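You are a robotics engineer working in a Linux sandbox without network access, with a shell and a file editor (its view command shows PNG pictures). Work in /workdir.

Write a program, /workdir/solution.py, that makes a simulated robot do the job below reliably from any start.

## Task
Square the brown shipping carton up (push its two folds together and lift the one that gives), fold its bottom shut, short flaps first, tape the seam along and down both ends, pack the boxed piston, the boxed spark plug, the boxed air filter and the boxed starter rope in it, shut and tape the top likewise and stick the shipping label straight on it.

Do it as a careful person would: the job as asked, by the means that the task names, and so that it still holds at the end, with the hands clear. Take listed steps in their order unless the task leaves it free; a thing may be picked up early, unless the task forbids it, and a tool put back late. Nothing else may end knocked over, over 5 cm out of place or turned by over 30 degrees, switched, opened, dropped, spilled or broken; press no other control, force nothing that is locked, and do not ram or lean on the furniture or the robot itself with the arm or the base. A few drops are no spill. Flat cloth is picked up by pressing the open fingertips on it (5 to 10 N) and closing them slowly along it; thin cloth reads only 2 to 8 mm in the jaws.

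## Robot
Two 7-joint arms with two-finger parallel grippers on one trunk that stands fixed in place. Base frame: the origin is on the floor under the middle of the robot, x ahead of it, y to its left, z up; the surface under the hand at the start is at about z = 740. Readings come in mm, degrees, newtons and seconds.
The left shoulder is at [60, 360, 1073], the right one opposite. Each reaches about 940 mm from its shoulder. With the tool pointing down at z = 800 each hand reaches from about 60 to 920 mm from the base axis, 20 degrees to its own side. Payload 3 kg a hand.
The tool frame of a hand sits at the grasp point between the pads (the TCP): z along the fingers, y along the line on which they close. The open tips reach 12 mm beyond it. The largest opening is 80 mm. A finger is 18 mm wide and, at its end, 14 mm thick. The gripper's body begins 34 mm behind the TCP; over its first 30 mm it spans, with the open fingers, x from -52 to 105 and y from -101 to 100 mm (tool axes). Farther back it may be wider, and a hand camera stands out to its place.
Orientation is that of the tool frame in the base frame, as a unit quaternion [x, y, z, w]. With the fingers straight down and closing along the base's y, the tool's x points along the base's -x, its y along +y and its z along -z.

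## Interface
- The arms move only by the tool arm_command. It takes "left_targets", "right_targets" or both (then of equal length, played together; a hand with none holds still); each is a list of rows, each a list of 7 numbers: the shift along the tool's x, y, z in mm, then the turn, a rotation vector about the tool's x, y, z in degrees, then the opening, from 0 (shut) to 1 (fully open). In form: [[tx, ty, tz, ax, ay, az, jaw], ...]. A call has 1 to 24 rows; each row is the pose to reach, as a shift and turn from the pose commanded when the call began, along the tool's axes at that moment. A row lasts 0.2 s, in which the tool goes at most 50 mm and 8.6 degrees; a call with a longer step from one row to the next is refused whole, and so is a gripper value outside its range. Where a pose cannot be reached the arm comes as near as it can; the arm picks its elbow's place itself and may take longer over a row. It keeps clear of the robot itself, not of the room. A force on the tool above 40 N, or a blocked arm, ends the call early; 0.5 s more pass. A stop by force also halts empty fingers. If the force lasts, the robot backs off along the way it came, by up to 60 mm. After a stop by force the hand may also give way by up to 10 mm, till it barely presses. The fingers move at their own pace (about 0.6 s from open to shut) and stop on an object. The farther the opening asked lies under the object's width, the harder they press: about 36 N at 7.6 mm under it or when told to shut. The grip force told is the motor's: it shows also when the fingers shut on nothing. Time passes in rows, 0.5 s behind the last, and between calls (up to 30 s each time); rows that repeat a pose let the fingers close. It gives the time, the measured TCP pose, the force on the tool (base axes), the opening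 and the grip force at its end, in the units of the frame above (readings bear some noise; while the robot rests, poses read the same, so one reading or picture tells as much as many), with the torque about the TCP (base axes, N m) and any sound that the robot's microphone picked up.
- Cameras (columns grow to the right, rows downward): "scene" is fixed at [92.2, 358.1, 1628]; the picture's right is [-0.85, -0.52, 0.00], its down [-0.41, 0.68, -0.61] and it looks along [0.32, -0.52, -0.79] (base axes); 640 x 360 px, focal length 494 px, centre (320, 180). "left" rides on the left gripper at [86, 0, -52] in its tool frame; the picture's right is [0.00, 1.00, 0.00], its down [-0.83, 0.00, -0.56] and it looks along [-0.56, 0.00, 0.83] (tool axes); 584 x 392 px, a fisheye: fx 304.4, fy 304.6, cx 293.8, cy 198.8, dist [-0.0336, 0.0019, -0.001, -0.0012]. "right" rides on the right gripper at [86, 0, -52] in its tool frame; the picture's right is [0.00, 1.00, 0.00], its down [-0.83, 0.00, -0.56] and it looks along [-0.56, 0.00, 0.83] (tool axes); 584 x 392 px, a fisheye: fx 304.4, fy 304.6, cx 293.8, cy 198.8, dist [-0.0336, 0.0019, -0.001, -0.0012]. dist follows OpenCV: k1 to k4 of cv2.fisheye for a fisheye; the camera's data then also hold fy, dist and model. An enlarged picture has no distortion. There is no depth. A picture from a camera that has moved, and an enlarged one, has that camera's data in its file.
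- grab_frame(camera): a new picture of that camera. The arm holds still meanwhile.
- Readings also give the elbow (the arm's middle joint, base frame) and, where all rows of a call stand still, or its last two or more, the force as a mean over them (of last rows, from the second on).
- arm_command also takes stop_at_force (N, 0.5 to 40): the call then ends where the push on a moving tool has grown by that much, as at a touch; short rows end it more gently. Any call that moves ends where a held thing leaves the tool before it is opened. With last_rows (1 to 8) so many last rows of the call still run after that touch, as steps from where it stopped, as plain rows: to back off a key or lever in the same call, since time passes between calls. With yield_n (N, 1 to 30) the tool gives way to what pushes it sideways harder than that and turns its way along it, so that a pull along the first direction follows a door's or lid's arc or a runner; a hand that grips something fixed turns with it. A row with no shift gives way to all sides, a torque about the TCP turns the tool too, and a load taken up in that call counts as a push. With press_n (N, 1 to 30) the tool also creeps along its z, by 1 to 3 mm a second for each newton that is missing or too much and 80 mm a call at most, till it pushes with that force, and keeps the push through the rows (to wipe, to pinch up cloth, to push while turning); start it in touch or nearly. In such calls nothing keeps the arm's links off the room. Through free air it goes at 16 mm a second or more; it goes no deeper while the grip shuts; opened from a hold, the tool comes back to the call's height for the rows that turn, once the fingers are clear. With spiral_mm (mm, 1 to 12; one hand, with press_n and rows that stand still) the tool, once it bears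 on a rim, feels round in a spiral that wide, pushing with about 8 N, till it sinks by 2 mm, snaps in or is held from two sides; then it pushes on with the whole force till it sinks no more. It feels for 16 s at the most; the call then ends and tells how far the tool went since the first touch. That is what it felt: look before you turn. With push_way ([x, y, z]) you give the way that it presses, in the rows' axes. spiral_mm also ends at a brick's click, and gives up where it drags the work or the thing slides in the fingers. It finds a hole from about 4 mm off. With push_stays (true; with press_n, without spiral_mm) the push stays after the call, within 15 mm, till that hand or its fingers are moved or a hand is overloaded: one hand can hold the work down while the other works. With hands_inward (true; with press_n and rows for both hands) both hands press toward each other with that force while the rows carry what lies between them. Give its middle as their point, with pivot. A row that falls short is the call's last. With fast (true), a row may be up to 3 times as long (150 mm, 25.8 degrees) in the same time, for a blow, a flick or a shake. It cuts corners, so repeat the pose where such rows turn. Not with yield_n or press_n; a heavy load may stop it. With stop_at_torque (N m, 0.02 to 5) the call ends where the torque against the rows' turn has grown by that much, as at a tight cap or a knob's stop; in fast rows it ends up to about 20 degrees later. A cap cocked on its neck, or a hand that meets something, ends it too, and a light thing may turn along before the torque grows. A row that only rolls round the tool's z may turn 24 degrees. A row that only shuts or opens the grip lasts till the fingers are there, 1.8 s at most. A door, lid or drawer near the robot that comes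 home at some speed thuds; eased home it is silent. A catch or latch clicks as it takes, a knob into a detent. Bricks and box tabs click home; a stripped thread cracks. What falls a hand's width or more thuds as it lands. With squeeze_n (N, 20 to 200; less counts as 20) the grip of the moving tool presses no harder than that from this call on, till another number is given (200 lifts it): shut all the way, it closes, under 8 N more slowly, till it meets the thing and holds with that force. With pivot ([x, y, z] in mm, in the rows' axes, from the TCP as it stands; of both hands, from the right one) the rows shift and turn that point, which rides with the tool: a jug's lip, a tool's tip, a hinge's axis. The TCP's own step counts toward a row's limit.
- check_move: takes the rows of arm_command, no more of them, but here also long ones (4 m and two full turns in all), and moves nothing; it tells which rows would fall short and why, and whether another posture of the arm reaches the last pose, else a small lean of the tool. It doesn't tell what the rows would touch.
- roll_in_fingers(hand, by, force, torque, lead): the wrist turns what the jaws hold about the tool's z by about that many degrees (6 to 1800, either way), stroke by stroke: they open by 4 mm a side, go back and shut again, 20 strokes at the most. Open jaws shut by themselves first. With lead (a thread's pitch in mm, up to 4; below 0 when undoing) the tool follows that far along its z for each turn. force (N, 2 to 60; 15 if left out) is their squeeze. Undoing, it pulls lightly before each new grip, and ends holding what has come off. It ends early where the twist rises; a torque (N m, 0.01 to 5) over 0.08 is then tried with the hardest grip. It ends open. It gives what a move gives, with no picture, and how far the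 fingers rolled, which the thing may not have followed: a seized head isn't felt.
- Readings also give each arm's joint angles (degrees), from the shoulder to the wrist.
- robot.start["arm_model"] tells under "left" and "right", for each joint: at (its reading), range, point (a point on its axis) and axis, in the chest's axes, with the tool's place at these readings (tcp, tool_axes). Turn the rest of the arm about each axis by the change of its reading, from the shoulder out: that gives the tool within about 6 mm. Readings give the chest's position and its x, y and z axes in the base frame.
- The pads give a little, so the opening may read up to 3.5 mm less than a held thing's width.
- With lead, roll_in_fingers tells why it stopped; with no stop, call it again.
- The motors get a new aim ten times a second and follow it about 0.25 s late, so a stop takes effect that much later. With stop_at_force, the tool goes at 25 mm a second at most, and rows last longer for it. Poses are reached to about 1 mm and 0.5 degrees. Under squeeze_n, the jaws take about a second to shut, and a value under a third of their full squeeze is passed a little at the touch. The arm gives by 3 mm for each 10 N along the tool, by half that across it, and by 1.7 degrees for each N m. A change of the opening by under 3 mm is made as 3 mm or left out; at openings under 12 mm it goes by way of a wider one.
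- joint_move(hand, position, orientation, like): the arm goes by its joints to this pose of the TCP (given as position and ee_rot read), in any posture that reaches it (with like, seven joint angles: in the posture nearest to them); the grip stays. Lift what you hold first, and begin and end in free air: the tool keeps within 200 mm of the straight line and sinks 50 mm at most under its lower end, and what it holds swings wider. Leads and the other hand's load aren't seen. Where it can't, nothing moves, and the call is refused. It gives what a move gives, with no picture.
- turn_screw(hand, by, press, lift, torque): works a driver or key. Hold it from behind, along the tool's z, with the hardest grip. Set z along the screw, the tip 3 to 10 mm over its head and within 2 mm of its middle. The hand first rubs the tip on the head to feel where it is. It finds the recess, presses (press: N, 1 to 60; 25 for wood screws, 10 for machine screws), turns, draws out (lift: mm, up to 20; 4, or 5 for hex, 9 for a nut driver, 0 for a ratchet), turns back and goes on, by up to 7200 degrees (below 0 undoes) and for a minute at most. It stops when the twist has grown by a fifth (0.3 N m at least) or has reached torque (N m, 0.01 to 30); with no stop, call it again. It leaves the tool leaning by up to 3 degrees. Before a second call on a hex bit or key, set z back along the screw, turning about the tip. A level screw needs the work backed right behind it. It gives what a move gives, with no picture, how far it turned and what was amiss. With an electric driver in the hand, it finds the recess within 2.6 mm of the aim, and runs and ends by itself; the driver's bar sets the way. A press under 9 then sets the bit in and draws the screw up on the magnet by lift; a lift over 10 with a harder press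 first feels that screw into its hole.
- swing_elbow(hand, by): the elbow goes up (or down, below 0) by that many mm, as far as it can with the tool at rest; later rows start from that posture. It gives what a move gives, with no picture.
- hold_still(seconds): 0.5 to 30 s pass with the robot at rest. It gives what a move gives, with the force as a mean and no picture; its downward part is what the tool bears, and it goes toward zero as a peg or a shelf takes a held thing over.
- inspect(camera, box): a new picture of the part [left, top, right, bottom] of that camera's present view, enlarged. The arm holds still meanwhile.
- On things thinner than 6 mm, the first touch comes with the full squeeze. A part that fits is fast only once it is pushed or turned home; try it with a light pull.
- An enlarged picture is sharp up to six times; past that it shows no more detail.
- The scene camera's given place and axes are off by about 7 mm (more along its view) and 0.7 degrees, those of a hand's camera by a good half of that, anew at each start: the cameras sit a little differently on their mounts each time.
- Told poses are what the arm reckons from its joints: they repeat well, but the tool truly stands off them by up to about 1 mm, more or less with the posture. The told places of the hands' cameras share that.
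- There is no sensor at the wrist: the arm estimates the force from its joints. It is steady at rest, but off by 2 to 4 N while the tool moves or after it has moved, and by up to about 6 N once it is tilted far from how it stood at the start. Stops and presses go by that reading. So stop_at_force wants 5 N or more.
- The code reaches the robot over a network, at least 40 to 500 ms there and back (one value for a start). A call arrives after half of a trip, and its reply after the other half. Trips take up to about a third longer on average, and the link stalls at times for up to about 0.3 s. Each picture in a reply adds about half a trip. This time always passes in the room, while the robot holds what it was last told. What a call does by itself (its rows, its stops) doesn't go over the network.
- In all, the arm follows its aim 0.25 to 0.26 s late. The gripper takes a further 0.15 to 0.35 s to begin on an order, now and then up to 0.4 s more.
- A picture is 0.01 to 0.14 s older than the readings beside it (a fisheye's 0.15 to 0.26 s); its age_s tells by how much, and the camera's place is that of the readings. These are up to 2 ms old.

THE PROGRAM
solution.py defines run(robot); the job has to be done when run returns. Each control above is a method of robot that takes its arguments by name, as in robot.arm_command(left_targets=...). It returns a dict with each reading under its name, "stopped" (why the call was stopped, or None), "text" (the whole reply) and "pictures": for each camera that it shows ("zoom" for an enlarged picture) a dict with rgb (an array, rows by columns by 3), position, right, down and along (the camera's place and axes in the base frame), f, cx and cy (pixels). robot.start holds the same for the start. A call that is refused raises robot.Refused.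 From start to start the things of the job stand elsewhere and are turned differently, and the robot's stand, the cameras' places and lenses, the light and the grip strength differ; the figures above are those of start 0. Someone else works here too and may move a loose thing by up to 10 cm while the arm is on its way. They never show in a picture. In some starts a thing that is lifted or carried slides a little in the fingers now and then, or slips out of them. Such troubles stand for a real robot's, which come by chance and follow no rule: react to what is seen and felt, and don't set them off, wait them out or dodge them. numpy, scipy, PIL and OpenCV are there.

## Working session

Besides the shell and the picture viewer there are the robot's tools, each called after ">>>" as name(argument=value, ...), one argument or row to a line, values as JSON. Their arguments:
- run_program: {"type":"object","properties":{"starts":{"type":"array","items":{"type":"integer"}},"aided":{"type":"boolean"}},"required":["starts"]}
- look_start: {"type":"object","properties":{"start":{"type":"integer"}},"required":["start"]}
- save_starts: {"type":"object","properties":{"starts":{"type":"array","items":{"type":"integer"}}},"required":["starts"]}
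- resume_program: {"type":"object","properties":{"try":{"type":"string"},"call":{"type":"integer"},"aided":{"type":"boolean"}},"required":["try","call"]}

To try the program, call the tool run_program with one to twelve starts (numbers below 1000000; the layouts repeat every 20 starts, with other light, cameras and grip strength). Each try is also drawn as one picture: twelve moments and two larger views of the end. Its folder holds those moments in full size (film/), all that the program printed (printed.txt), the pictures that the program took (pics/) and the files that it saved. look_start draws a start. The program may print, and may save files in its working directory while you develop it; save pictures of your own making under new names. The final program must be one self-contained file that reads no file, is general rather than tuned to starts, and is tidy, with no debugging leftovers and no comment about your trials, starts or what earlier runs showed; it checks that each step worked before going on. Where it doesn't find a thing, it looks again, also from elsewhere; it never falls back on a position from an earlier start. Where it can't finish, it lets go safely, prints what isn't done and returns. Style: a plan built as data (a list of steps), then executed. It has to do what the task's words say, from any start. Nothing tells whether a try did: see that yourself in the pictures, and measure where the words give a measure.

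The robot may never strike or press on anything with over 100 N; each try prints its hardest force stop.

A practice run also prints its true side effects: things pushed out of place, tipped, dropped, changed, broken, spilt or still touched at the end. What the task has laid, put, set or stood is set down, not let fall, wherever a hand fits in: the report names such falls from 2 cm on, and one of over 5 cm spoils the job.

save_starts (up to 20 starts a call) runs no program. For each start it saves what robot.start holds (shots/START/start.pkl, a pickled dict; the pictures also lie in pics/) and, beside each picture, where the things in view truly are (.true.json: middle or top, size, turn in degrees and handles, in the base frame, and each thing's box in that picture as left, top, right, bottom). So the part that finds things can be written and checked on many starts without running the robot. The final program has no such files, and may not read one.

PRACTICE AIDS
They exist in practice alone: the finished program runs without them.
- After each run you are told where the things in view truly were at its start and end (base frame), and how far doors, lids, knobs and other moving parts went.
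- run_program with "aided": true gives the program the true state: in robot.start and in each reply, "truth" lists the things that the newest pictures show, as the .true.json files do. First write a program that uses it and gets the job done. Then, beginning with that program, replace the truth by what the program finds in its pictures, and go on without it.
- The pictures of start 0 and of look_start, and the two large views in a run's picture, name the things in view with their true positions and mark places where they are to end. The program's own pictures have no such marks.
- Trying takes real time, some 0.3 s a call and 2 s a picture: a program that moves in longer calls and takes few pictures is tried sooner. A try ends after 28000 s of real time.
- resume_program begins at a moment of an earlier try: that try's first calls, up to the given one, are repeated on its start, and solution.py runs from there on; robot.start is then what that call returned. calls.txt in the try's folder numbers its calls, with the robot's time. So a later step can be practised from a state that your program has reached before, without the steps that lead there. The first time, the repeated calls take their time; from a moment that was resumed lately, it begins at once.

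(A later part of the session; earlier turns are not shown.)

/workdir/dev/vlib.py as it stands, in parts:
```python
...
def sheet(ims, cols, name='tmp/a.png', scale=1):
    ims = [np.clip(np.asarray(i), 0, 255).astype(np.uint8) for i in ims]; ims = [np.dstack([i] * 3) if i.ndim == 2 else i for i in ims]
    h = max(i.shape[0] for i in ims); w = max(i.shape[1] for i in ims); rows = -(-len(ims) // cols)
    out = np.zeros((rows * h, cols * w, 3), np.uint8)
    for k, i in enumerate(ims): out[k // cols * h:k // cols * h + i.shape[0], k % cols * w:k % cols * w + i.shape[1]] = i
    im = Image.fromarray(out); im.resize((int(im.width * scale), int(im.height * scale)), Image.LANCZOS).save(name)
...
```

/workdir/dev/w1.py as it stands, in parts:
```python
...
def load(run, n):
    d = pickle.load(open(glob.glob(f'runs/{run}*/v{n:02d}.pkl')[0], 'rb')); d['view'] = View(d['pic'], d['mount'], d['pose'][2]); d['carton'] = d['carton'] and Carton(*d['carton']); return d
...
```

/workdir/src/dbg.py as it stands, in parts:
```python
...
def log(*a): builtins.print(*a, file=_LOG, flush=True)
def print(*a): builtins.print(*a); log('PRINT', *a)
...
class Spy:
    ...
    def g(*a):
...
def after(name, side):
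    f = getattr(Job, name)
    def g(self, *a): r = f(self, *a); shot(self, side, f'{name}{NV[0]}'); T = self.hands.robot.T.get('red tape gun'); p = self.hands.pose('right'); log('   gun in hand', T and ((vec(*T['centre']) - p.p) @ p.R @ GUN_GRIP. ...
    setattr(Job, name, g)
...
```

```bash
cd /workdir
for s in 402 412; do awk '/== 7/,0' runs/068_start$s/log.txt | grep -v '^  \. ' | head -7 | cut -c1-160; done; grep -h MOVED runs/068_start412/log.txt | head -3;  for s in 403 419 406; do echo $s; grep -h -E "taped|hand \(|== (7|18)" runs/068_start$s/log.txt | sed 's/array//; s/  */ /g' | tr '\n' ';' | sed 's/gun in hand//g; s/taped //g' | cut -c1-1300; echo; done
```

```text
== 7 tape the bottom [289s] #137 real 296
   v17 carton .25,.95/.28,1.00 [ 442.6 -199.8] 254.8 err [-1.9  0.2] -0.2 skew -1 [ 83. 107.  39.  43.] |  -105 90 bb=44 fb=39 lb=87 lw=89 rb=88 rw=89 1s
   v18 gun .71,1.00/.71,1.00/.36,1.00 [ 404.7 -525.4] 1.0 err [-2.8 -1.2] -1.0 0s
   jm right [-134.   63.  135.  127.  -45.   78. -170.]
   v19 gun .39,1.00/.39,1.00/.37,1.00 NONE  1s
   @ ['tape', 'g', 'take_gun', 'grasp', 'require']
PRINT Trying to tape the bottom: the tape gun is no longer where it was.
== 7 tape the bottom [327s] #134 real 326
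   v17 carton .23,.95/.27,.99 [ 504.4 -178.3] 247.5 err [-0.1  2.7] 0.5 skew -2 [102. 109.  43.  44.] |  -113 90 bb=45 fb=40 lb=88 lw=89 rb=88 1s
   v18 gun .74,1.00/.74,1.00/.36,1.00 [ 555.8 -524.3] 1.6 err [-1.7 -0.1] -0.4 0s
   jm right [-117.   54.  125.  116.  -48.   74. -166.]
   v19 gun .36,1.00/.36,1.00/.37,1.00 NONE  1s
   @ ['tape', 'g', 'take_gun', 'grasp', 'require']
PRINT Trying to tape the bottom: the tape gun is no longer where it was.
   MOVED boxed starter rope [506. 104. 755.] [476.0, 191.0, 755.0] 103.0 0
403
== 7 tape the bottom [316s] #137 real 310;  (([36.4, 17.6, -1.6]), 1.0, 1);  (([36.8, 17.6, -1.2]), -179.0, 90);  (([38.3, 17.2, 0.5]), 65.0, 90); v20 1.0; v21 1.0; v22 0.0; @ ['check_taped', 'require'];  (([37. , 17.5, -0.3]), 0.0, 0);  (([36.6, 17.2, 0.1]), 180.0, 90);  (([38.4, 16.9, 1.1]), 63.0, 89); v26 1.0; v27 1.0; v28 1.0;== 18 tape the top [1126s] #492 real 1123;  (([37.2, 18.2, 0. ]), 0.0, 0);  (([38. , 17.1, -0.6]), 174.0, 90);  (([38.6, 17.5, -0.4]), 58.0, 90); v51 1.0; v52 1.0; v53 0.0; @ ['check_taped', 'require'];  (([37. , 17.6, -0.6]), -1.0, 0);  (([36.8, 17.1, -0.3]), 152.0, 90);  (([38.9, 16. , 0. ]), 58.0, 90); v57 1.0; v58 1.0; v59 0.0; @ ['check_taped', 'require'];  (([37.1, 17.7, -1.8]), -1.0, 1);  (([37.3, 17.3, -1.5]), 147.0, 91);  (([39.1, 15.5, -0.3]), 59.0, 90); v63 1.0; v64 1.0; v65 0.0; @ ['check_taped', 'require'];

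419
== 7 tape the bottom [286s] #135 real 301;  (([37.4, 17.6, -0.5]), 2.0, 1);  (([37.4, 17.8, -0.8]), 158.0, 91);  (([39.3, 16.7, 0. ]), 62.0, 90); v20 1.0; v21 1.0; v22 0.0; @ ['check_taped', 'require'];  (([37.3, 18. , 0. ]), 1.0, 1);  (([37.5, 17.7, -0.7]), 160.0, 91);  (([39.2, 17.7, 0.7]), 62.0, 90); v26 1.0; v27 1.0; v28 0.0; @ ['check_taped', 'require'];  (([37.2, 18.1, -0.5]), 1.0, 1);  (([37.1, 17.2, -0.7]), 146.0, 91);  (([38.3, 16.2, 0.4]), 61.0, 89); v32 1.0; v33 1.0; v34 1.0;== 18 tape the top [1275s] #614 real 1392;  (([36.1, 17.4, -0.6]), 1.0, 1);  (([37. , 17.4, -1. ]), 149.0, 91);  (([36.7, 17.8, -0.2]), 56.0, 90); v61 1.0; v62 1.0; v63 1.0;

406
== 7 tape the bottom [385s] #158 real 383;  (([39.6, 16.9, -0.3]), 2.0, 0);  (([38.9, 17.2, 0.4]), 137.0, 90);  (([40. , 17.5, -0.5]), 65.0, 90); v22 1.0; v23 0.0; @ ['check_taped', 'require'];  (([38.5, 17.5, 0.3]), 1.0, 0);  (([39.3, 16.6, 0.1]), -162.0, 90);  (([39. , 17.7, -0.1]), 66.0, 90); v27 1.0; v28 0.0; @ ['check_taped', 'require'];  (([38.6, 16.6, 0.3]), 1.0, 0);  (([39.7, 17.3, 0.8]), 156.0, 90);  (([39.1, 18. , -0.2]), 65.0, 90); v32 1.0; v33 0.0; @ ['check_taped', 'require'];
```

```bash
cd /workdir && python3 - <<'E'
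exec(open('/workdir/dev/vlib.py').read())
L=lambda s,n: pickle.load(open(f'runs/068_start{s}/v{n}.pkl','rb'))['pic']['rgb']
sheet([L(402,19),L(412,19)]+[cv2.resize(L(s,n)[110:290,160:428],(584,392),interpolation=cv2.INTER_CUBIC) for s,n in ((403,22),(403,65),(419,22),(406,23))],3,scale=.7)
E
```

```text
(no output)
```

View /workdir/tmp/a.png

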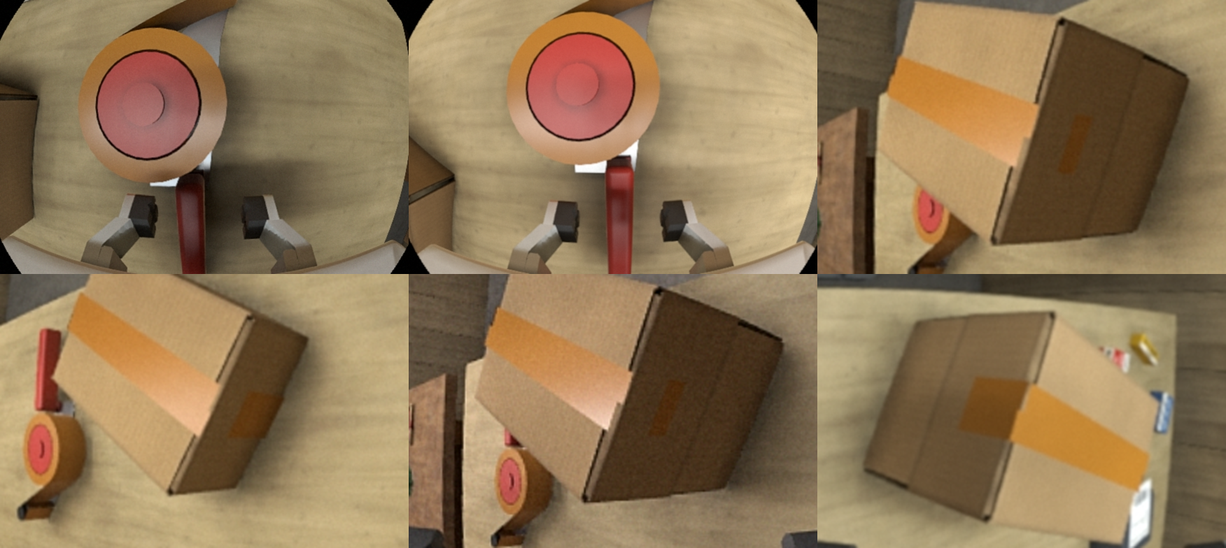

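```bash
cd /workdir && python3 - <<'E'
import re
for s in (403,419,405,406):
    L=open(f'runs/068_start{s}/log.txt').read().split('\n'); n=0
    for i,l in enumerate(L):
        if 'roll_tape+3 ' in l and n<(3 if s in(403,419) else 1):
            n+=1; print(s, 'try', n)
            for m in L[i:i+14]:
                if 'heard' in m: print('    ',m.split('heard')[1]); continue
                if 'roll_tape+10' in m: break
                r=re.search(r'#\d+ (\S+).*\| r z(\d+) d(\[.*?\]) F(\[.*?\]) w(\S+) g(\d+) T(\[.*?\])',m)
                if r: print('  ',*[re.sub(r'\s+',' ',g) for g in r.groups()])
E
```

```text
403 try 1
   roll_tape+3 1060 [-0.4 0.4 0.5] [ 2.4 -3.2 0. ] 22.1 20 [-28. -60. 4.]
   bear+7 1059 [-0.1 0.2 -0.4] [ 0.5 -3.6 0.7] 22.1 20 [-32. -85. 0.]
   bear+7 1060 [ 0.6 -0.6 0.2] [ 1.4 -3.8 0. ] 22.1 20 [-28. -77. -2.]
   bear+7 1060 [ 0.7 -0.1 0.1] [ 1.5 -2.5 -0.1] 22.1 20 [-21. -83. -4.]
   bear+7 1059 [-0. 0.4 -0.5] [ 2.5 -0.8 -0.4] 22.1 20 [ 17. -88. 8.]
     : rip
   roll_tape+8 1126 [ 0.2 -0.6 -0.8] [ 1.8 -3.4 -1.5] 22.1 20 [-27. -60. -1.]
403 try 2
   roll_tape+3 1060 [0.1 0.4 0. ] [ 1.1 -3.1 -0.4] 22.1 20 [-34. -70. 1.]
   bear+7 1059 [-0.4 -0.4 -0.1] [ 2. -2.9 0.3] 22.1 20 [-28. -67. 21.]
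   bear+7 1060 [ 0.3 -0.2 0.1] [ 1.4 -2.6 0.3] 22.1 20 [-36. -73. 6.]
   bear+7 1060 [-0.4 0.5 0.7] [ 2.4 -0.9 0.1] 22.1 20 [ 3. -85. 2.]
   bear+7 1060 [-0.1 0.6 0.2] [ 2.7 -0.5 -0.5] 22.1 20 [ 13. -93. 5.]
     : rip, rip, rip
   roll_tape+8 1126 [ 0.1 -0.4 -0.1] [ 1. -4.9 -1.5] 22.1 21 [-16. -65. -13.]
403 try 3
   roll_tape+3 976 [-0.6 -0.1 0.4] [ 0.4 -3.9 -1.2] 22.1 20 [-26. -67. -13.]
   bear+7 975 [-0.1 0.2 -0.3] [ 1.6 -3.5 -0.2] 22.1 20 [-28. -58. 2.]
   bear+7 976 [ 0.9 -0.3 0.2] [ 1.7 -3.3 -0.6] 22.1 20 [-23. -58. 14.]
   bear+7 976 [1.1 0.6 0.2] [ 1.7 -1.7 0. ] 22.1 20 [ 7. -78. 5.]
   bear+7 976 [0.7 1. 0.1] [ 2.4 -1.3 0. ] 22.1 20 [ 16. -93. 9.]
     : rip
   roll_tape+8 1043 [-0.2 -0.4 0.2] [ 0.4 -4.3 -0.9] 22.1 20 [-23. -68. -10.]
419 try 1
   roll_tape+3 1060 [-0.4 0.5 0. ] [-2.5 2.8 -6.3] 21.8 21 [ 3. 13. -19.]
   bear+7 1060 [ 0.2 -0. 0.1] [-2. 0.8 -5.1] 21.8 21 [ -5. 5. -26.]
   bear+7 1059 [ 0.5 -0.2 -0.2] [-1.9 3.5 -5.1] 21.8 21 [ 1. -10. 0.]
   bear+7 1060 [0.7 0.4 0.2] [-0.8 5.4 -6.2] 21.8 21 [27. -6. 4.]
   bear+7 1060 [1.1 0.5 0.4] [-0.4 4.4 -5.5] 21.8 21 [ 54. -20. -5.]
     : rip
   roll_tape+8 1126 [ 0.2 -0.6 -0.4] [-1.9 0.8 -7.2] 21.8 21 [ 14. 40. -22.]
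419 try 2
   roll_tape+3 1059 [ 0.3 0.4 -0.5] [-3. 1.3 -8.5] 21.8 21 [ -8. 28. -23.]
   bear+7 1060 [ 0. -0.1 0.7] [-2.8 2.4 -6.9] 21.8 21 [-10. 5. -4.]
   bear+7 1060 [-0.3 -0.2 0. ] [-4.2 2.8 -5.4] 21.8 21 [-21. -12. -8.]
   bear+7 1060 [0.3 0.5 0.7] [-3.1 2.4 -5.1] 21.8 20 [ -1. -20. -21.]
   bear+7 1061 [0.1 0. 1.1] [-1.7 1.5 -6.2] 21.8 21 [ 25. -19. -43.]
     : rip
   roll_tape+8 1128 [ 0.2 -0.6 1.2] [-0.6 2.2 -5.4] 21.8 21 [-30. 3. -18.]
419 try 3
   roll_tape+3 1060 [0.4 0. 0.1] [-3. 1.4 -6.1] 21.8 21 [ 2. -11. -8.]
   bear+7 1059 [-0.2 0.5 -0.4] [-1.6 4.1 -7.4] 21.8 21 [-4. 18. 7.]
   bear+7 1060 [-0.1 0.4 0.4] [-3. 3.5 -6.9] 21.8 21 [-17. 9. 8.]
   bear+7 1060 [0.2 0.1 0.1] [-1.2 4.5 -6.1] 21.8 20 [ 32. -20. 2.]
   bear+7 1060 [0.1 0.9 0. ] [-1.6 5.6 -5.6] 21.8 20 [ 39. -26. -6.]
   bear+7 1060 [0.5 1.5 0.1] [-1.7 6.1 -5.7] 21.8 21 [ 38. -27. -4.]
   bear+7 1060 [0.4 0.8 0.5] [-1.8 6. -6.8] 21.8 21 [ 57. -22. -15.]
     : rip, rip
   roll_tape+8 1127 [-1.1 -0.2 0.6] [-2.7 0.1 -8.4] 21.8 21 [ 20. 29. -36.]
405 try 1
   roll_tape+3 1059 [ 0.2 -0.3 -0.2] [-0.5 1.4 -5.5] 21.9 23 [-14. 41. -15.]
   bear+7 1059 [-0.5 0.1 -0.3] [ 1.3 1.8 -6.8] 21.9 23 [ 2. 61. 2.]
   bear+7 1060 [0.2 0.8 0.5] [-1.4 3. -7.4] 21.9 23 [ 37. 32. -20.]
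   bear+7 1060 [-0. 1. 0.] [-0.1 3.8 -6.1] 22.1 23 [ 33. 21. -14.]
   bear+7 1060 [0.6 1. 0.2] [ 0.2 3.8 -6.3] 22.1 23 [ 44. 13. -22.]
     : rip, rip, rip
   roll_tape+8 1127 [-0.2 0.7 0.4] [-1.9 0. -5.8] 22.1 23 [-10. 27. -31.]
406 try 1
   roll_tape+3 1060 [0.5 0.4 0.1] [-3. 1.7 -2.7] 21.8 36 [-38. -6. 33.]
   bear+7 1061 [-0.5 -0.1 1.1] [-1.5 2.1 -3.4] 21.8 36 [-23. 19. 29.]
   bear+7 1060 [-1.1 -0. 0.8] [-1.8 1. -3. ] 21.8 36 [-19. 9. 7.]
   bear+7 1059 [-0.4 -0.4 -0.4] [-1.1 3.5 -3.4] 21.8 36 [-2. -9. 21.]
   bear+7 1059 [ 0.1 0.2 -0.2] [ 0.2 3.7 -2.8] 21.8 37 [ 24. -17. 29.]
     : rip, rip, rip
   roll_tape+8 1126 [-0.9 -0.8 0. ] [-2.4 0.2 -3. ] 21.8 36 [-23. 5. 14.]
```

```bash
cd /workdir && grep -n "def roll_tape" -A12 src/skills.py | cut -c1-170; grep -n "def roll_tape" -A11 tmp/src_060/skills.py | cut -c1-170;  grep -n "def roll_tape" -A11 runs/061_start311/solution.py | cut -c1-170; grep -n "def rolling" -A5 src/skills.py
```

```text
595:    def roll_tape(self, carton):
596-        """Rolls the tape up the first end, along the seam and down the other end, and cuts it."""
597-        hands, roller, along = self.hands, partial(rolling, carton), carton.along
598-        hands.go('right', roller(-155, -LEG), speed=10)
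599-        hands.trim('right')
600-        unloaded = hands.wrench('right')
601-        off = self.bear(roller(-142, -LEG), -along, 3.5, unloaded)
602-        hands.heard.clear()
603-        hands.go('right', *[roller(*at).by(off) for at in ((-137, -LEG), (-132, -LEG), (-132, -LEG), (-132, 12), (-130, 19))], speed=4)
604-        require(hands.hears('rip'), 'the tape does not take on the carton')
605-        hands.go('right', roller(-114, 19), speed=4)
606-        off = self.bear(roller(-110, 13), Z, 9, hands.wrench('right')) + 4 * Z
607-        hands.go('right', roller(-100, 9).by(off), speed=4)
535:    def roll_tape(self, carton):
536-        """Rolls the tape up the first end, along the seam and down the other end, and cuts it."""
537-        hands, roller, along = self.hands, partial(rolling, carton), carton.along
538-        hands.go('right', roller(-150, -LEG), speed=10)
539-        hands.trim('right')
540-        unloaded = hands.wrench('right')
541-        off = self.bear(roller(-142, -LEG), -along, 3.5, unloaded)
542-        hands.go('right', *[roller(*at).by(off) for at in ((-138, -LEG), (-134, -LEG), (-134, -LEG), (-134, -4), (-132, 2), (-131, 7))], speed=4)
543-        hands.go('right', roller(-116, 9), speed=4)
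544-        off = self.bear(roller(-100, 9), Z, 9, unloaded)
545-        hands.go('left', straddling(carton, 90, 25), beside_seam(carton, 25), beside_seam(carton, 6), speed=15, spin=6)
546-        hands.go('left', beside_seam(carton, -14), speed=2)
1364:    def roll_tape(self, carton):
1365-        """Rolls the tape up the first end, along the seam and down the other end, and cuts it."""
1366-        hands, roller, along = self.hands, partial(rolling, carton), carton.along
1367-        hands.go('right', roller(-155, -LEG), speed=10)
1368-        hands.trim('right')
1369-        unloaded = hands.wrench('right')
1370-        off = self.bear(roller(-142, -LEG), -along, 3.5, unloaded)
1371-        hands.heard.clear()
1372-        hands.go('right', *[roller(*at).by(off) for at in ((-137, -LEG), (-132, -LEG), (-132, -LEG), (-132, -4), (-131, 2), (-130, 7))], speed=4)
1373-        require(hands.hears('rip'), 'the tape does not take on the carton')
1374-        hands.go('right', roller(-116, 9), speed=4)
1375-        off = self.bear(roller(-100, 9), Z, 9, unloaded)
80:def rolling(carton, along, height, lean=0):
81-    """The right hand's pose for the roller's axis that far along the seam and over it; lean tips the handle ahead."""
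82-    nose, trail = -(Z * cos(lean) + carton.along * sin(lean)), Z * sin(lean) - carton.along * cos(lean)
83-    axes = np.column_stack([nose, trail, np.cross(nose, trail)])
84-    return Pose(carton.top + along * carton.along + height * Z - axes @ ROLLER, axes @ GUN_GRIP, 0)
85-
```

```bash
cd /workdir; wc -l src/*.py; cat src/core.py
```

```text
  398 src/core.py
  119 src/dbg.py
   45 src/eyes_truth.py
  158 src/find.py
   56 src/plan.py
  706 src/skills.py
  290 src/view.py
 1772 total
"""Erects a shipping carton, packs it, tapes it shut and labels it. Lengths in mm, angles in degrees."""
from collections import namedtuple
from functools import partial
from itertools import combinations, product, zip_longest

import cv2
import numpy as np
from scipy.optimize import differential_evolution, least_squares
from scipy.spatial.distance import cdist
from scipy.spatial.transform import Rotation

# ---------------------------------------------------------------- geometry

X, Y, Z = np.eye(3)
SIDES = ('left', 'right')
TABLE = 740.0
TIP, TIP_X, TIP_Y = 12.4, 8.7, 13.5     # a fingertip's reach past the TCP, half width and thickness


class Trouble(Exception):
    """Something did not go as planned."""


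def require(condition, complaint):
    if not condition:
        raise Trouble(complaint)


def vec(*values):
    return np.array(values, float)


def unit(v):
    return v / np.linalg.norm(v)


def sin(angle):
    return np.sin(np.radians(angle))


def cos(angle):
    return np.cos(np.radians(angle))


def heading(yaw):
    return vec(cos(yaw), sin(yaw), 0)


def yaw_of(v):
    return np.degrees(np.arctan2(v[1], v[0]))


def wrap(angle, period=360):
    return (angle + period / 2) % period - period / 2


def level(p, z):
    return vec(p[0], p[1], z)


def turn(axis, angle):
    return Rotation.from_rotvec(unit(axis) * np.radians(angle)).as_matrix()


def tool_axes(along, camera):
    """Orientation with the fingers along one direction and the camera's side toward another."""
    z = unit(along)
    x = unit(camera - z * (camera @ z))
    return np.column_stack([x, np.cross(z, x), z])


class Pose(namedtuple('Pose', 'p R jaw')):
    """Place, orientation and opening of a hand."""

    def by(self, shift):
        return self._replace(p=self.p + shift)

    def at(self, z):
        return self._replace(p=level(self.p, z))

    def opened(self, jaw):
        return self._replace(jaw=jaw)

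    def gap(self, other):
        return np.linalg.norm(other.p - self.p), np.degrees(Rotation.from_matrix(self.R.T @ other.R).magnitude())

    def toward(self, other, steps):
        twist = Rotation.from_matrix(self.R.T @ other.R).as_rotvec()
        return [Pose(self.p + k * (other.p - self.p), self.R @ Rotation.from_rotvec(k * twist).as_matrix(), other.jaw)
                for k in np.arange(1, steps + 1) / steps]


class Thing(namedtuple('Thing', 'c yaw size lean', defaults=[0])):
    """A box: its middle, the heading of its length, its size, and how far it leans about that length."""

    @property
    def axes(self):
        return turn(Z, self.yaw) @ turn(X, self.lean)

    def part(self, offset, size):
        return Thing(self.c + self.axes @ offset, self.yaw, size)

    def points(self):
        return self.c + grid(*[(-side / 2, side / 2, int(side / 25 + 2)) for side in self.size]) @ self.axes.T

    def distances(self, points):
        """How far the points are from the box, below 0 for those inside."""
        beyond = abs((points - self.c) @ self.axes) - self.size / 2
        return np.linalg.norm(np.maximum(beyond, 0), axis=-1) + np.minimum(beyond.max(-1), 0)


def clearance(things, points):
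    return min(thing.distances(points).min() for thing in things)


def grid(*spans):
    return np.stack(np.meshgrid(*[np.linspace(*span) for span in spans]), -1).reshape(-1, len(spans))


def hand_points(pose):
    """Points on the parts of a hand that come near things: fingers, body, the block and the camera."""
    fingers = [grid((-TIP_X, TIP_X, 3), (k * pose.jaw / 2, k * (pose.jaw / 2 + TIP_Y), 2), (-30, TIP, 4)) for k in (-1, 1)]
    parts = [grid((-20, 20, 3), (-100, 100, 21), (-100, -35, 3)), grid((-52, -28, 2), (-16, 16, 3), (-82, -46, 2)),
             grid((78, 100, 2), (-13, 13, 2), (-48, -48, 1)), grid((115, 115, 1), (-13, 13, 2), (-90, -64, 2))]
    return pose.p + np.vstack(fingers + parts) @ pose.R.T


def steps_between(a, b, mm, degrees):
    length, angle = a.gap(b)
    return int(np.ceil(max(1, length / mm, angle / degrees)))


def on_wall(point, normal, back, tilt, jaw):
    """Both fingertips set edge-on against a wall, the hand coming from `back` and leaning off the wall by tilt."""
    R = tool_axes(-back * cos(tilt) - normal * sin(tilt), normal * cos(tilt) - back * sin(tilt))
    return Pose(point - R @ vec(TIP_X * np.clip((tilt - 90) / 5, -1, 1), 0, TIP), R, jaw)


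# ---------------------------------------------------------------- the things of the job

LENGTH, WIDTH, WALL, FLAP, BOARD = 240.0, 170.0, 102.0, 85.0, 3.5       # the carton, between its hinges
ON_FLAPS, UPRIGHT = TABLE + FLAP + WALL / 2, TABLE + 1 + WALL / 2       # heights of its walls' middle
BOXES = {'piston': (vec(52, 52, 56), 353, .08), 'spark plug': (vec(86, 26, 26), 281, .25),      # size, hue, least strength of that hue
         'air filter': (vec(80, 54, 34), 135, .12), 'starter rope': (vec(75, 50, 30), 214, .08)}
LABEL, FEEDER, LEAFLET = vec(76, 114, 0), vec(120, 118, 75), vec(420, 4, 296)
HUB, ROLLER, HANDLE_WIDTH = vec(73, 28.5, 0), vec(177, -32, 0), 21.0      # of the tape gun, from the place where it is gripped


class Carton(namedtuple('Carton', 'c yaw skew flaps', defaults=[0, ()])):
    """The middle of the carton's walls, the heading of its length (toward the right hand), how far it is out of square,
    and the angles of those upper flaps that have been folded: right short, left short, near long, far long."""

    @property
    def along(self):
        return heading(self.yaw)

    @property
    def across(self):
        return heading(self.yaw + 90)

    @property
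    def top(self):
        return self.c + (WALL / 2 + BOARD) * Z

    @property
    def box(self):
        """The room that it takes with its flaps standing."""
        return Thing(level(self.c, TABLE + (WALL + FLAP) / 2), self.yaw, vec(LENGTH + 2 * BOARD, WIDTH + 2 * BOARD, WALL + FLAP))

    def outward(self, point):
        """The way off the end wall for a point beyond it, else nothing."""
        along = (point - self.c) @ self.along
        return self.along * np.sign(along) * (abs(along) > LENGTH / 2)


# ---------------------------------------------------------------- arms

HIGH = 1130.0                           # a hand at this height clears all that is on the table
LEFT_BOUND = 520.0                      # the room's wall may stand this near
SHOULDER = {'left': vec(60, 360, 1073), 'right': vec(60, -360, 1073)}
PARKED = {'left': Pose(vec(430, 300, HIGH), tool_axes(-Z, -X), 80), 'right': Pose(vec(430, -520, HIGH), tool_axes(-Z, -X), 80)}
HAND_RODS = [(vec(0, 0, -245), vec(0, 0, -125), 50, 3), (vec(0, -72, -68), vec(0, 72, -68), 34, 4), (vec(-40, 0, -64), vec(96, 0, -64), 24, 3)]


def at_ease(side, point, z):
    """The nearest point at this height that the arm reaches with ease."""
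    reach = level(point - SHOULDER[side], 0)
    return level(SHOULDER[side] + unit(reach) * np.clip(np.linalg.norm(reach), 380, 570 - .6 * max(0, z - 1150)), z)


class Arm:
    """Kinematics of one arm for many postures at once; foretells how it follows a path."""

    def __init__(self, start, side):
        model, chest = start['arm_model'][side], vec(*start['chest position'])
        self.at = vec(*model['at'])
        self.low, self.high = np.array(model['range'], float).T
        self.points = np.array(model['point']) + chest
        self.axes = np.array([unit(vec(*axis)) for axis in model['axis']])
        self.tcp, self.R = vec(*model['tcp']) + chest, np.array(model['tool_axes']).T
        self.forearm = (self.points[4] - self.points[3]) @ self.axes[4]
        self.load = []                  # rods (from, to, radius, balls) of what the hand carries, in its frame
        self.obstacles = []             # tall things on the table

    def forward(self, Q):
        R, shift, points, axes = np.tile(np.eye(3), (len(Q), 1, 1)), 0, [], []
        for i in range(7):
            points.append(R @ self.points[i] + shift)
            axes.append(R @ self.axes[i])
            R = R @ Rotation.from_rotvec(np.radians(Q[:, i:i + 1] - self.at[i]) * self.axes[i]).as_matrix()
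            shift = points[-1] - R @ self.points[i]
        return R @ self.tcp + shift, R @ self.R, np.stack(points, 1), np.stack(axes, 1)

    def step(self, Q, pose, damping=1e-5):
        p, R, points, axes = self.forward(Q)
        error = np.c_[(pose.p - p) / 1000, Rotation.from_matrix(pose.R @ R.transpose(0, 2, 1)).as_rotvec()]
        J = np.concatenate([np.cross(axes, p[:, None] - points) / 1000, axes], 2)
        change = np.degrees(J @ np.linalg.solve(J.transpose(0, 2, 1) @ J + damping * np.eye(6), error[..., None]))[..., 0]
        size = abs(change).max(1)
        return Q + change * np.minimum(1, 25 / (size + 1e-9))[:, None], size

    def balls(self, Q):
        """The links and the load as balls: (posture, ball, [x, y, z, radius])."""
        p, R, points, axes = self.forward(Q)
        rods = [(points[:, 1], points[:, 2], 68, 5), (points[:, 3] - 40 * axes[:, 3], points[:, 3] + 40 * axes[:, 3], 60, 2),
                (points[:, 4] - self.forearm * axes[:, 4], points[:, 4], 60, 7),
                (points[:, 4] - 45 * axes[:, 5], points[:, 4] + 45 * axes[:, 5], 55, 2)]
        rods += [(p + R @ a, p + R @ b, radius, n) for a, b, radius, n in HAND_RODS + self.load]
        return np.stack([np.c_[a + k * (b - a), np.full(len(Q), radius)] for a, b, radius, n in rods for k in np.linspace(0, 1, n)], 1)

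    def room(self, balls):
        """Margin to the room's wall and the obstacles."""
        centres, radii = balls[..., :3], balls[..., 3]
        return np.min([LEFT_BOUND - centres[..., 1] - radii] + [thing.distances(centres) - radii + 16 for thing in self.obstacles], (0, 2)) / 2

    def comfort(self, Q, other):
        """Margin to joint ends, a tight elbow, wrist singularity, table, mast, room and the other arm's balls."""
        balls = self.balls(Q)
        centres, radii = balls[..., :3], balls[0, :, 3]
        elbow, wrist = centres[:, 5:7].mean(1), centres[:, 14:16]
        folded = self.high[3] + 11 * np.minimum(0, sin(Q[:, 4])) * abs(sin(Q[:, 2]))
        margins = [np.minimum(Q - self.low, self.high - Q).min(1), 1.5 * (folded - Q[:, 3]), Q[:, 5] - 3, (elbow[:, 2] - 1020) / 4,
                   (wrist[..., 2].min(1) - 820) / 2, (np.hypot(centres[..., 0], centres[..., 1]) - radii - 60).min(1) / 3, self.room(balls)]
        if other is not None:
            apart = cdist(centres.reshape(-1, 3), other[:, :3]).reshape(len(Q), len(radii), -1) - radii[:, None] - other[:, 3]
            margins.append(apart.min((1, 2)) / 2)
        return np.min(margins, 0)

    def follow(self, Q, path, others):
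        """Postures at the path's poses, with the least and the mean comfort on the way."""
        trace, margins = [Q], [self.comfort(Q, others[0])]
        for a, b, before, after in zip(path, path[1:], others, others[1:]):
            n = steps_between(a, b, 25, 6)
            for k, pose in enumerate(a.toward(b, n), 1):
                Q, size = self.step(Q, pose)
                Q, rest = self.step(Q, pose)
                other = None if before is None or after is None else before + (after - before) * k / n
                margins.append(np.min([self.comfort(Q, other), 45 - 1.2 * size, 40 - 10 * rest], 0))
            trace.append(Q)
        return np.stack(trace, 1), np.min(margins, 0), np.mean(margins, 0)

    def best_posture(self, path, now, others=None, like=None):
        """The best way to follow the path, as postures at its poses, and the least comfort on it."""
        Q = np.random.default_rng(0).uniform([-70, -20, -70, 70, -130, 10, -190], [70, 50, 70, 160, 130, 150, 100], (120, 7))
        if like is not None:
            Q[::2, :3] += like[:3]
        for i in range(30):
            Q, size = self.step(Q, path[0], 1e-2 if i < 15 else 1e-5)
            Q = np.clip(Q, self.low, self.high)
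        Q = Q[size < .1]
        if not len(Q):
            return None, -99
        traces, least, mean = self.follow(Q, path, others or [None] * len(path))
        least = np.min([least] + [self.room(self.balls(now + k * (Q - now))) for k in (.2, .4, .6, .8)], 0)
        far = abs(Q[:, 2]) + abs(Q - now).max(1) if like is None else 2 * abs(Q - like).sum(1)
        best = np.argmax(np.minimum(least, 22) + .05 * mean - .015 * far)
        return traces[best], least[best]


class Hands:
    """Moves the hands along poses given in the base frame."""

    def __init__(self, robot):
        self.robot, self.reply, self.heard = robot, robot.start, []
        self.arms = {side: Arm(robot.start, side) for side in SIDES}
        self.aim = {side: self.pose(side) for side in SIDES}

    def pose(self, side):
        R = Rotation.from_quat(self.reply[side + '_ee_rot']).as_matrix()
        return Pose(vec(*self.reply[side + '_position']), R, self.reply[side + '_gripper_width'])

    def force(self, side):
        return vec(*self.reply[side + '_wrist_force'])

    def wrench(self, side):
        return np.array([self.reply[side + '_wrist_force'], self.reply[side + '_torque']])

    def joints(self, side):
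        return vec(*self.reply[side + '_joint angles'])

    def hears(self, sound):
        return any(sound in line for line in self.heard)

    def adopt(self, side):
        self.aim[side] = self.pose(side).opened(self.aim[side].jaw)

    def trim(self, *sides):
        """In free air: takes up the small drift between where the hands were sent and where they are."""
        for side in sides:
            self.aim[side] = self.aim[side]._replace(p=self.pose(side).p)

    def move(self, speed=45, spin=8, touch=None, loose=False, **paths):
        """Plays the hands' paths together, at most `speed` mm and `spin` degrees a row.

        With `touch` (N) the move ends at a contact and tells so. With `loose` it goes on where
        something leaves the fingers. Any other stop is Trouble.
        """
        sides = list(paths)
        rows, last = [], [self.aim[side] for side in sides]
        for poses in zip(*paths.values()):
            n = max(steps_between(a, b, speed, spin) for a, b in zip(last, poses))
            rows += zip(*(a.toward(b, n) for a, b in zip(last, poses)))
            last = poses
        while rows:
            starts = [self.aim[side] for side in sides]
            n = next((i for i, row in enumerate(rows[:24]) if any(a.gap(b)[1] > 150 for a, b in zip(starts, row))), 24)
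            call, rows = rows[:n], rows[n:]
            args = {'stop_at_force': touch} if touch else {}
            for side, start, poses in zip(sides, starts, zip(*call)):
                args[side + '_targets'] = [np.r_[start.R.T @ (q.p - start.p), Rotation.from_matrix(start.R.T @ q.R).as_rotvec(degrees=True),
                                                 np.clip(q.jaw / 80, 0, 1)].tolist() for q in poses]
                self.aim[side] = poses[-1]
            self.reply = self.robot.arm_command(**args)
            self.heard += [line for line in self.reply['text'].splitlines() if 'heard' in line]
            why = self.reply['stopped'] or ('out of reach' if 'out of reach' in self.reply['text'] else None)
            if why:
                for side in sides:
                    self.adopt(side)
                if touch and 'as much as was asked' in why:
                    return True
                if not (loose and 'left the tool' in why):
                    raise Trouble(why)
                rest = [call[-1]] + rows
                return self.move(speed, spin, touch, loose, **dict(zip(sides, zip(*rest))))
        return False

    def go(self, side, *path, **options):
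        return self.move(**{side: path}, **options)

    def both(self, *pairs, **options):
        return self.move(**dict(zip(SIDES, zip(*pairs))), **options)

    def shift(self, side, by, **options):
        return self.go(side, self.aim[side].by(by), **options)

    def set_jaw(self, side, jaw, rows=4):
        self.go(side, *[self.aim[side].opened(jaw)] * rows, loose=True)

    def swing(self, side, pose, posture):
        """Goes to the pose by the joints; tells whether the arm found a way."""
        try:
            self.reply = self.robot.joint_move(hand=side, position=pose.p.tolist(), like=posture.tolist(),
                                               orientation=Rotation.from_matrix(pose.R).as_quat().tolist())
        except self.robot.Refused:
            return False
        self.aim[side] = pose.opened(self.aim[side].jaw)
        if self.reply['stopped']:
            self.adopt(side)
            raise Trouble(self.reply['stopped'])
        return True

    def ready(self, side, path, partner=None, like=None):
        """Brings a raised hand to the path's first pose, in a posture from which the arm can follow the rest.

        `partner` gives the other arm's postures along the path, if that moves too; `like` is a posture to keep near.
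        Returns this arm's postures along the path.
        """
        other = SIDES[side == 'left']
        arm, now = self.arms[side], self.joints(side)
        standing = self.arms[other].balls(self.joints(other)[None])[0]
        others = [standing] * len(path) if partner is None else list(self.arms[other].balls(partner))
        traces, least, _ = arm.follow(now[None], [self.aim[side], *path], [standing, *others])
        trace, direct = traces[0, 1:], least[0]
        if direct < 14 or like is not None:
            better, margin = arm.best_posture(path, now, others, now if arm.load else like)
            if max(direct, margin) < 0:
                raise Trouble(f'the {side} arm has no posture for this')
            if margin > (direct + 3 if like is None else 3):
                if self.swing(side, path[0], better[0]):
                    trace = better
                elif direct < 3:
                    via = PARKED[side].at(max(HIGH, path[0].p[2]))
                    if not (self.swing(side, via, arm.at) and self.swing(side, path[0], better[0])):
                        raise Trouble(f'the {side} arm finds no way there')
                    trace = better
        if abs(self.aim[side].jaw - path[0].jaw) > 1 or max(self.aim[side].gap(path[0])) > 2:
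            self.go(side, path[0])
        return trace
```

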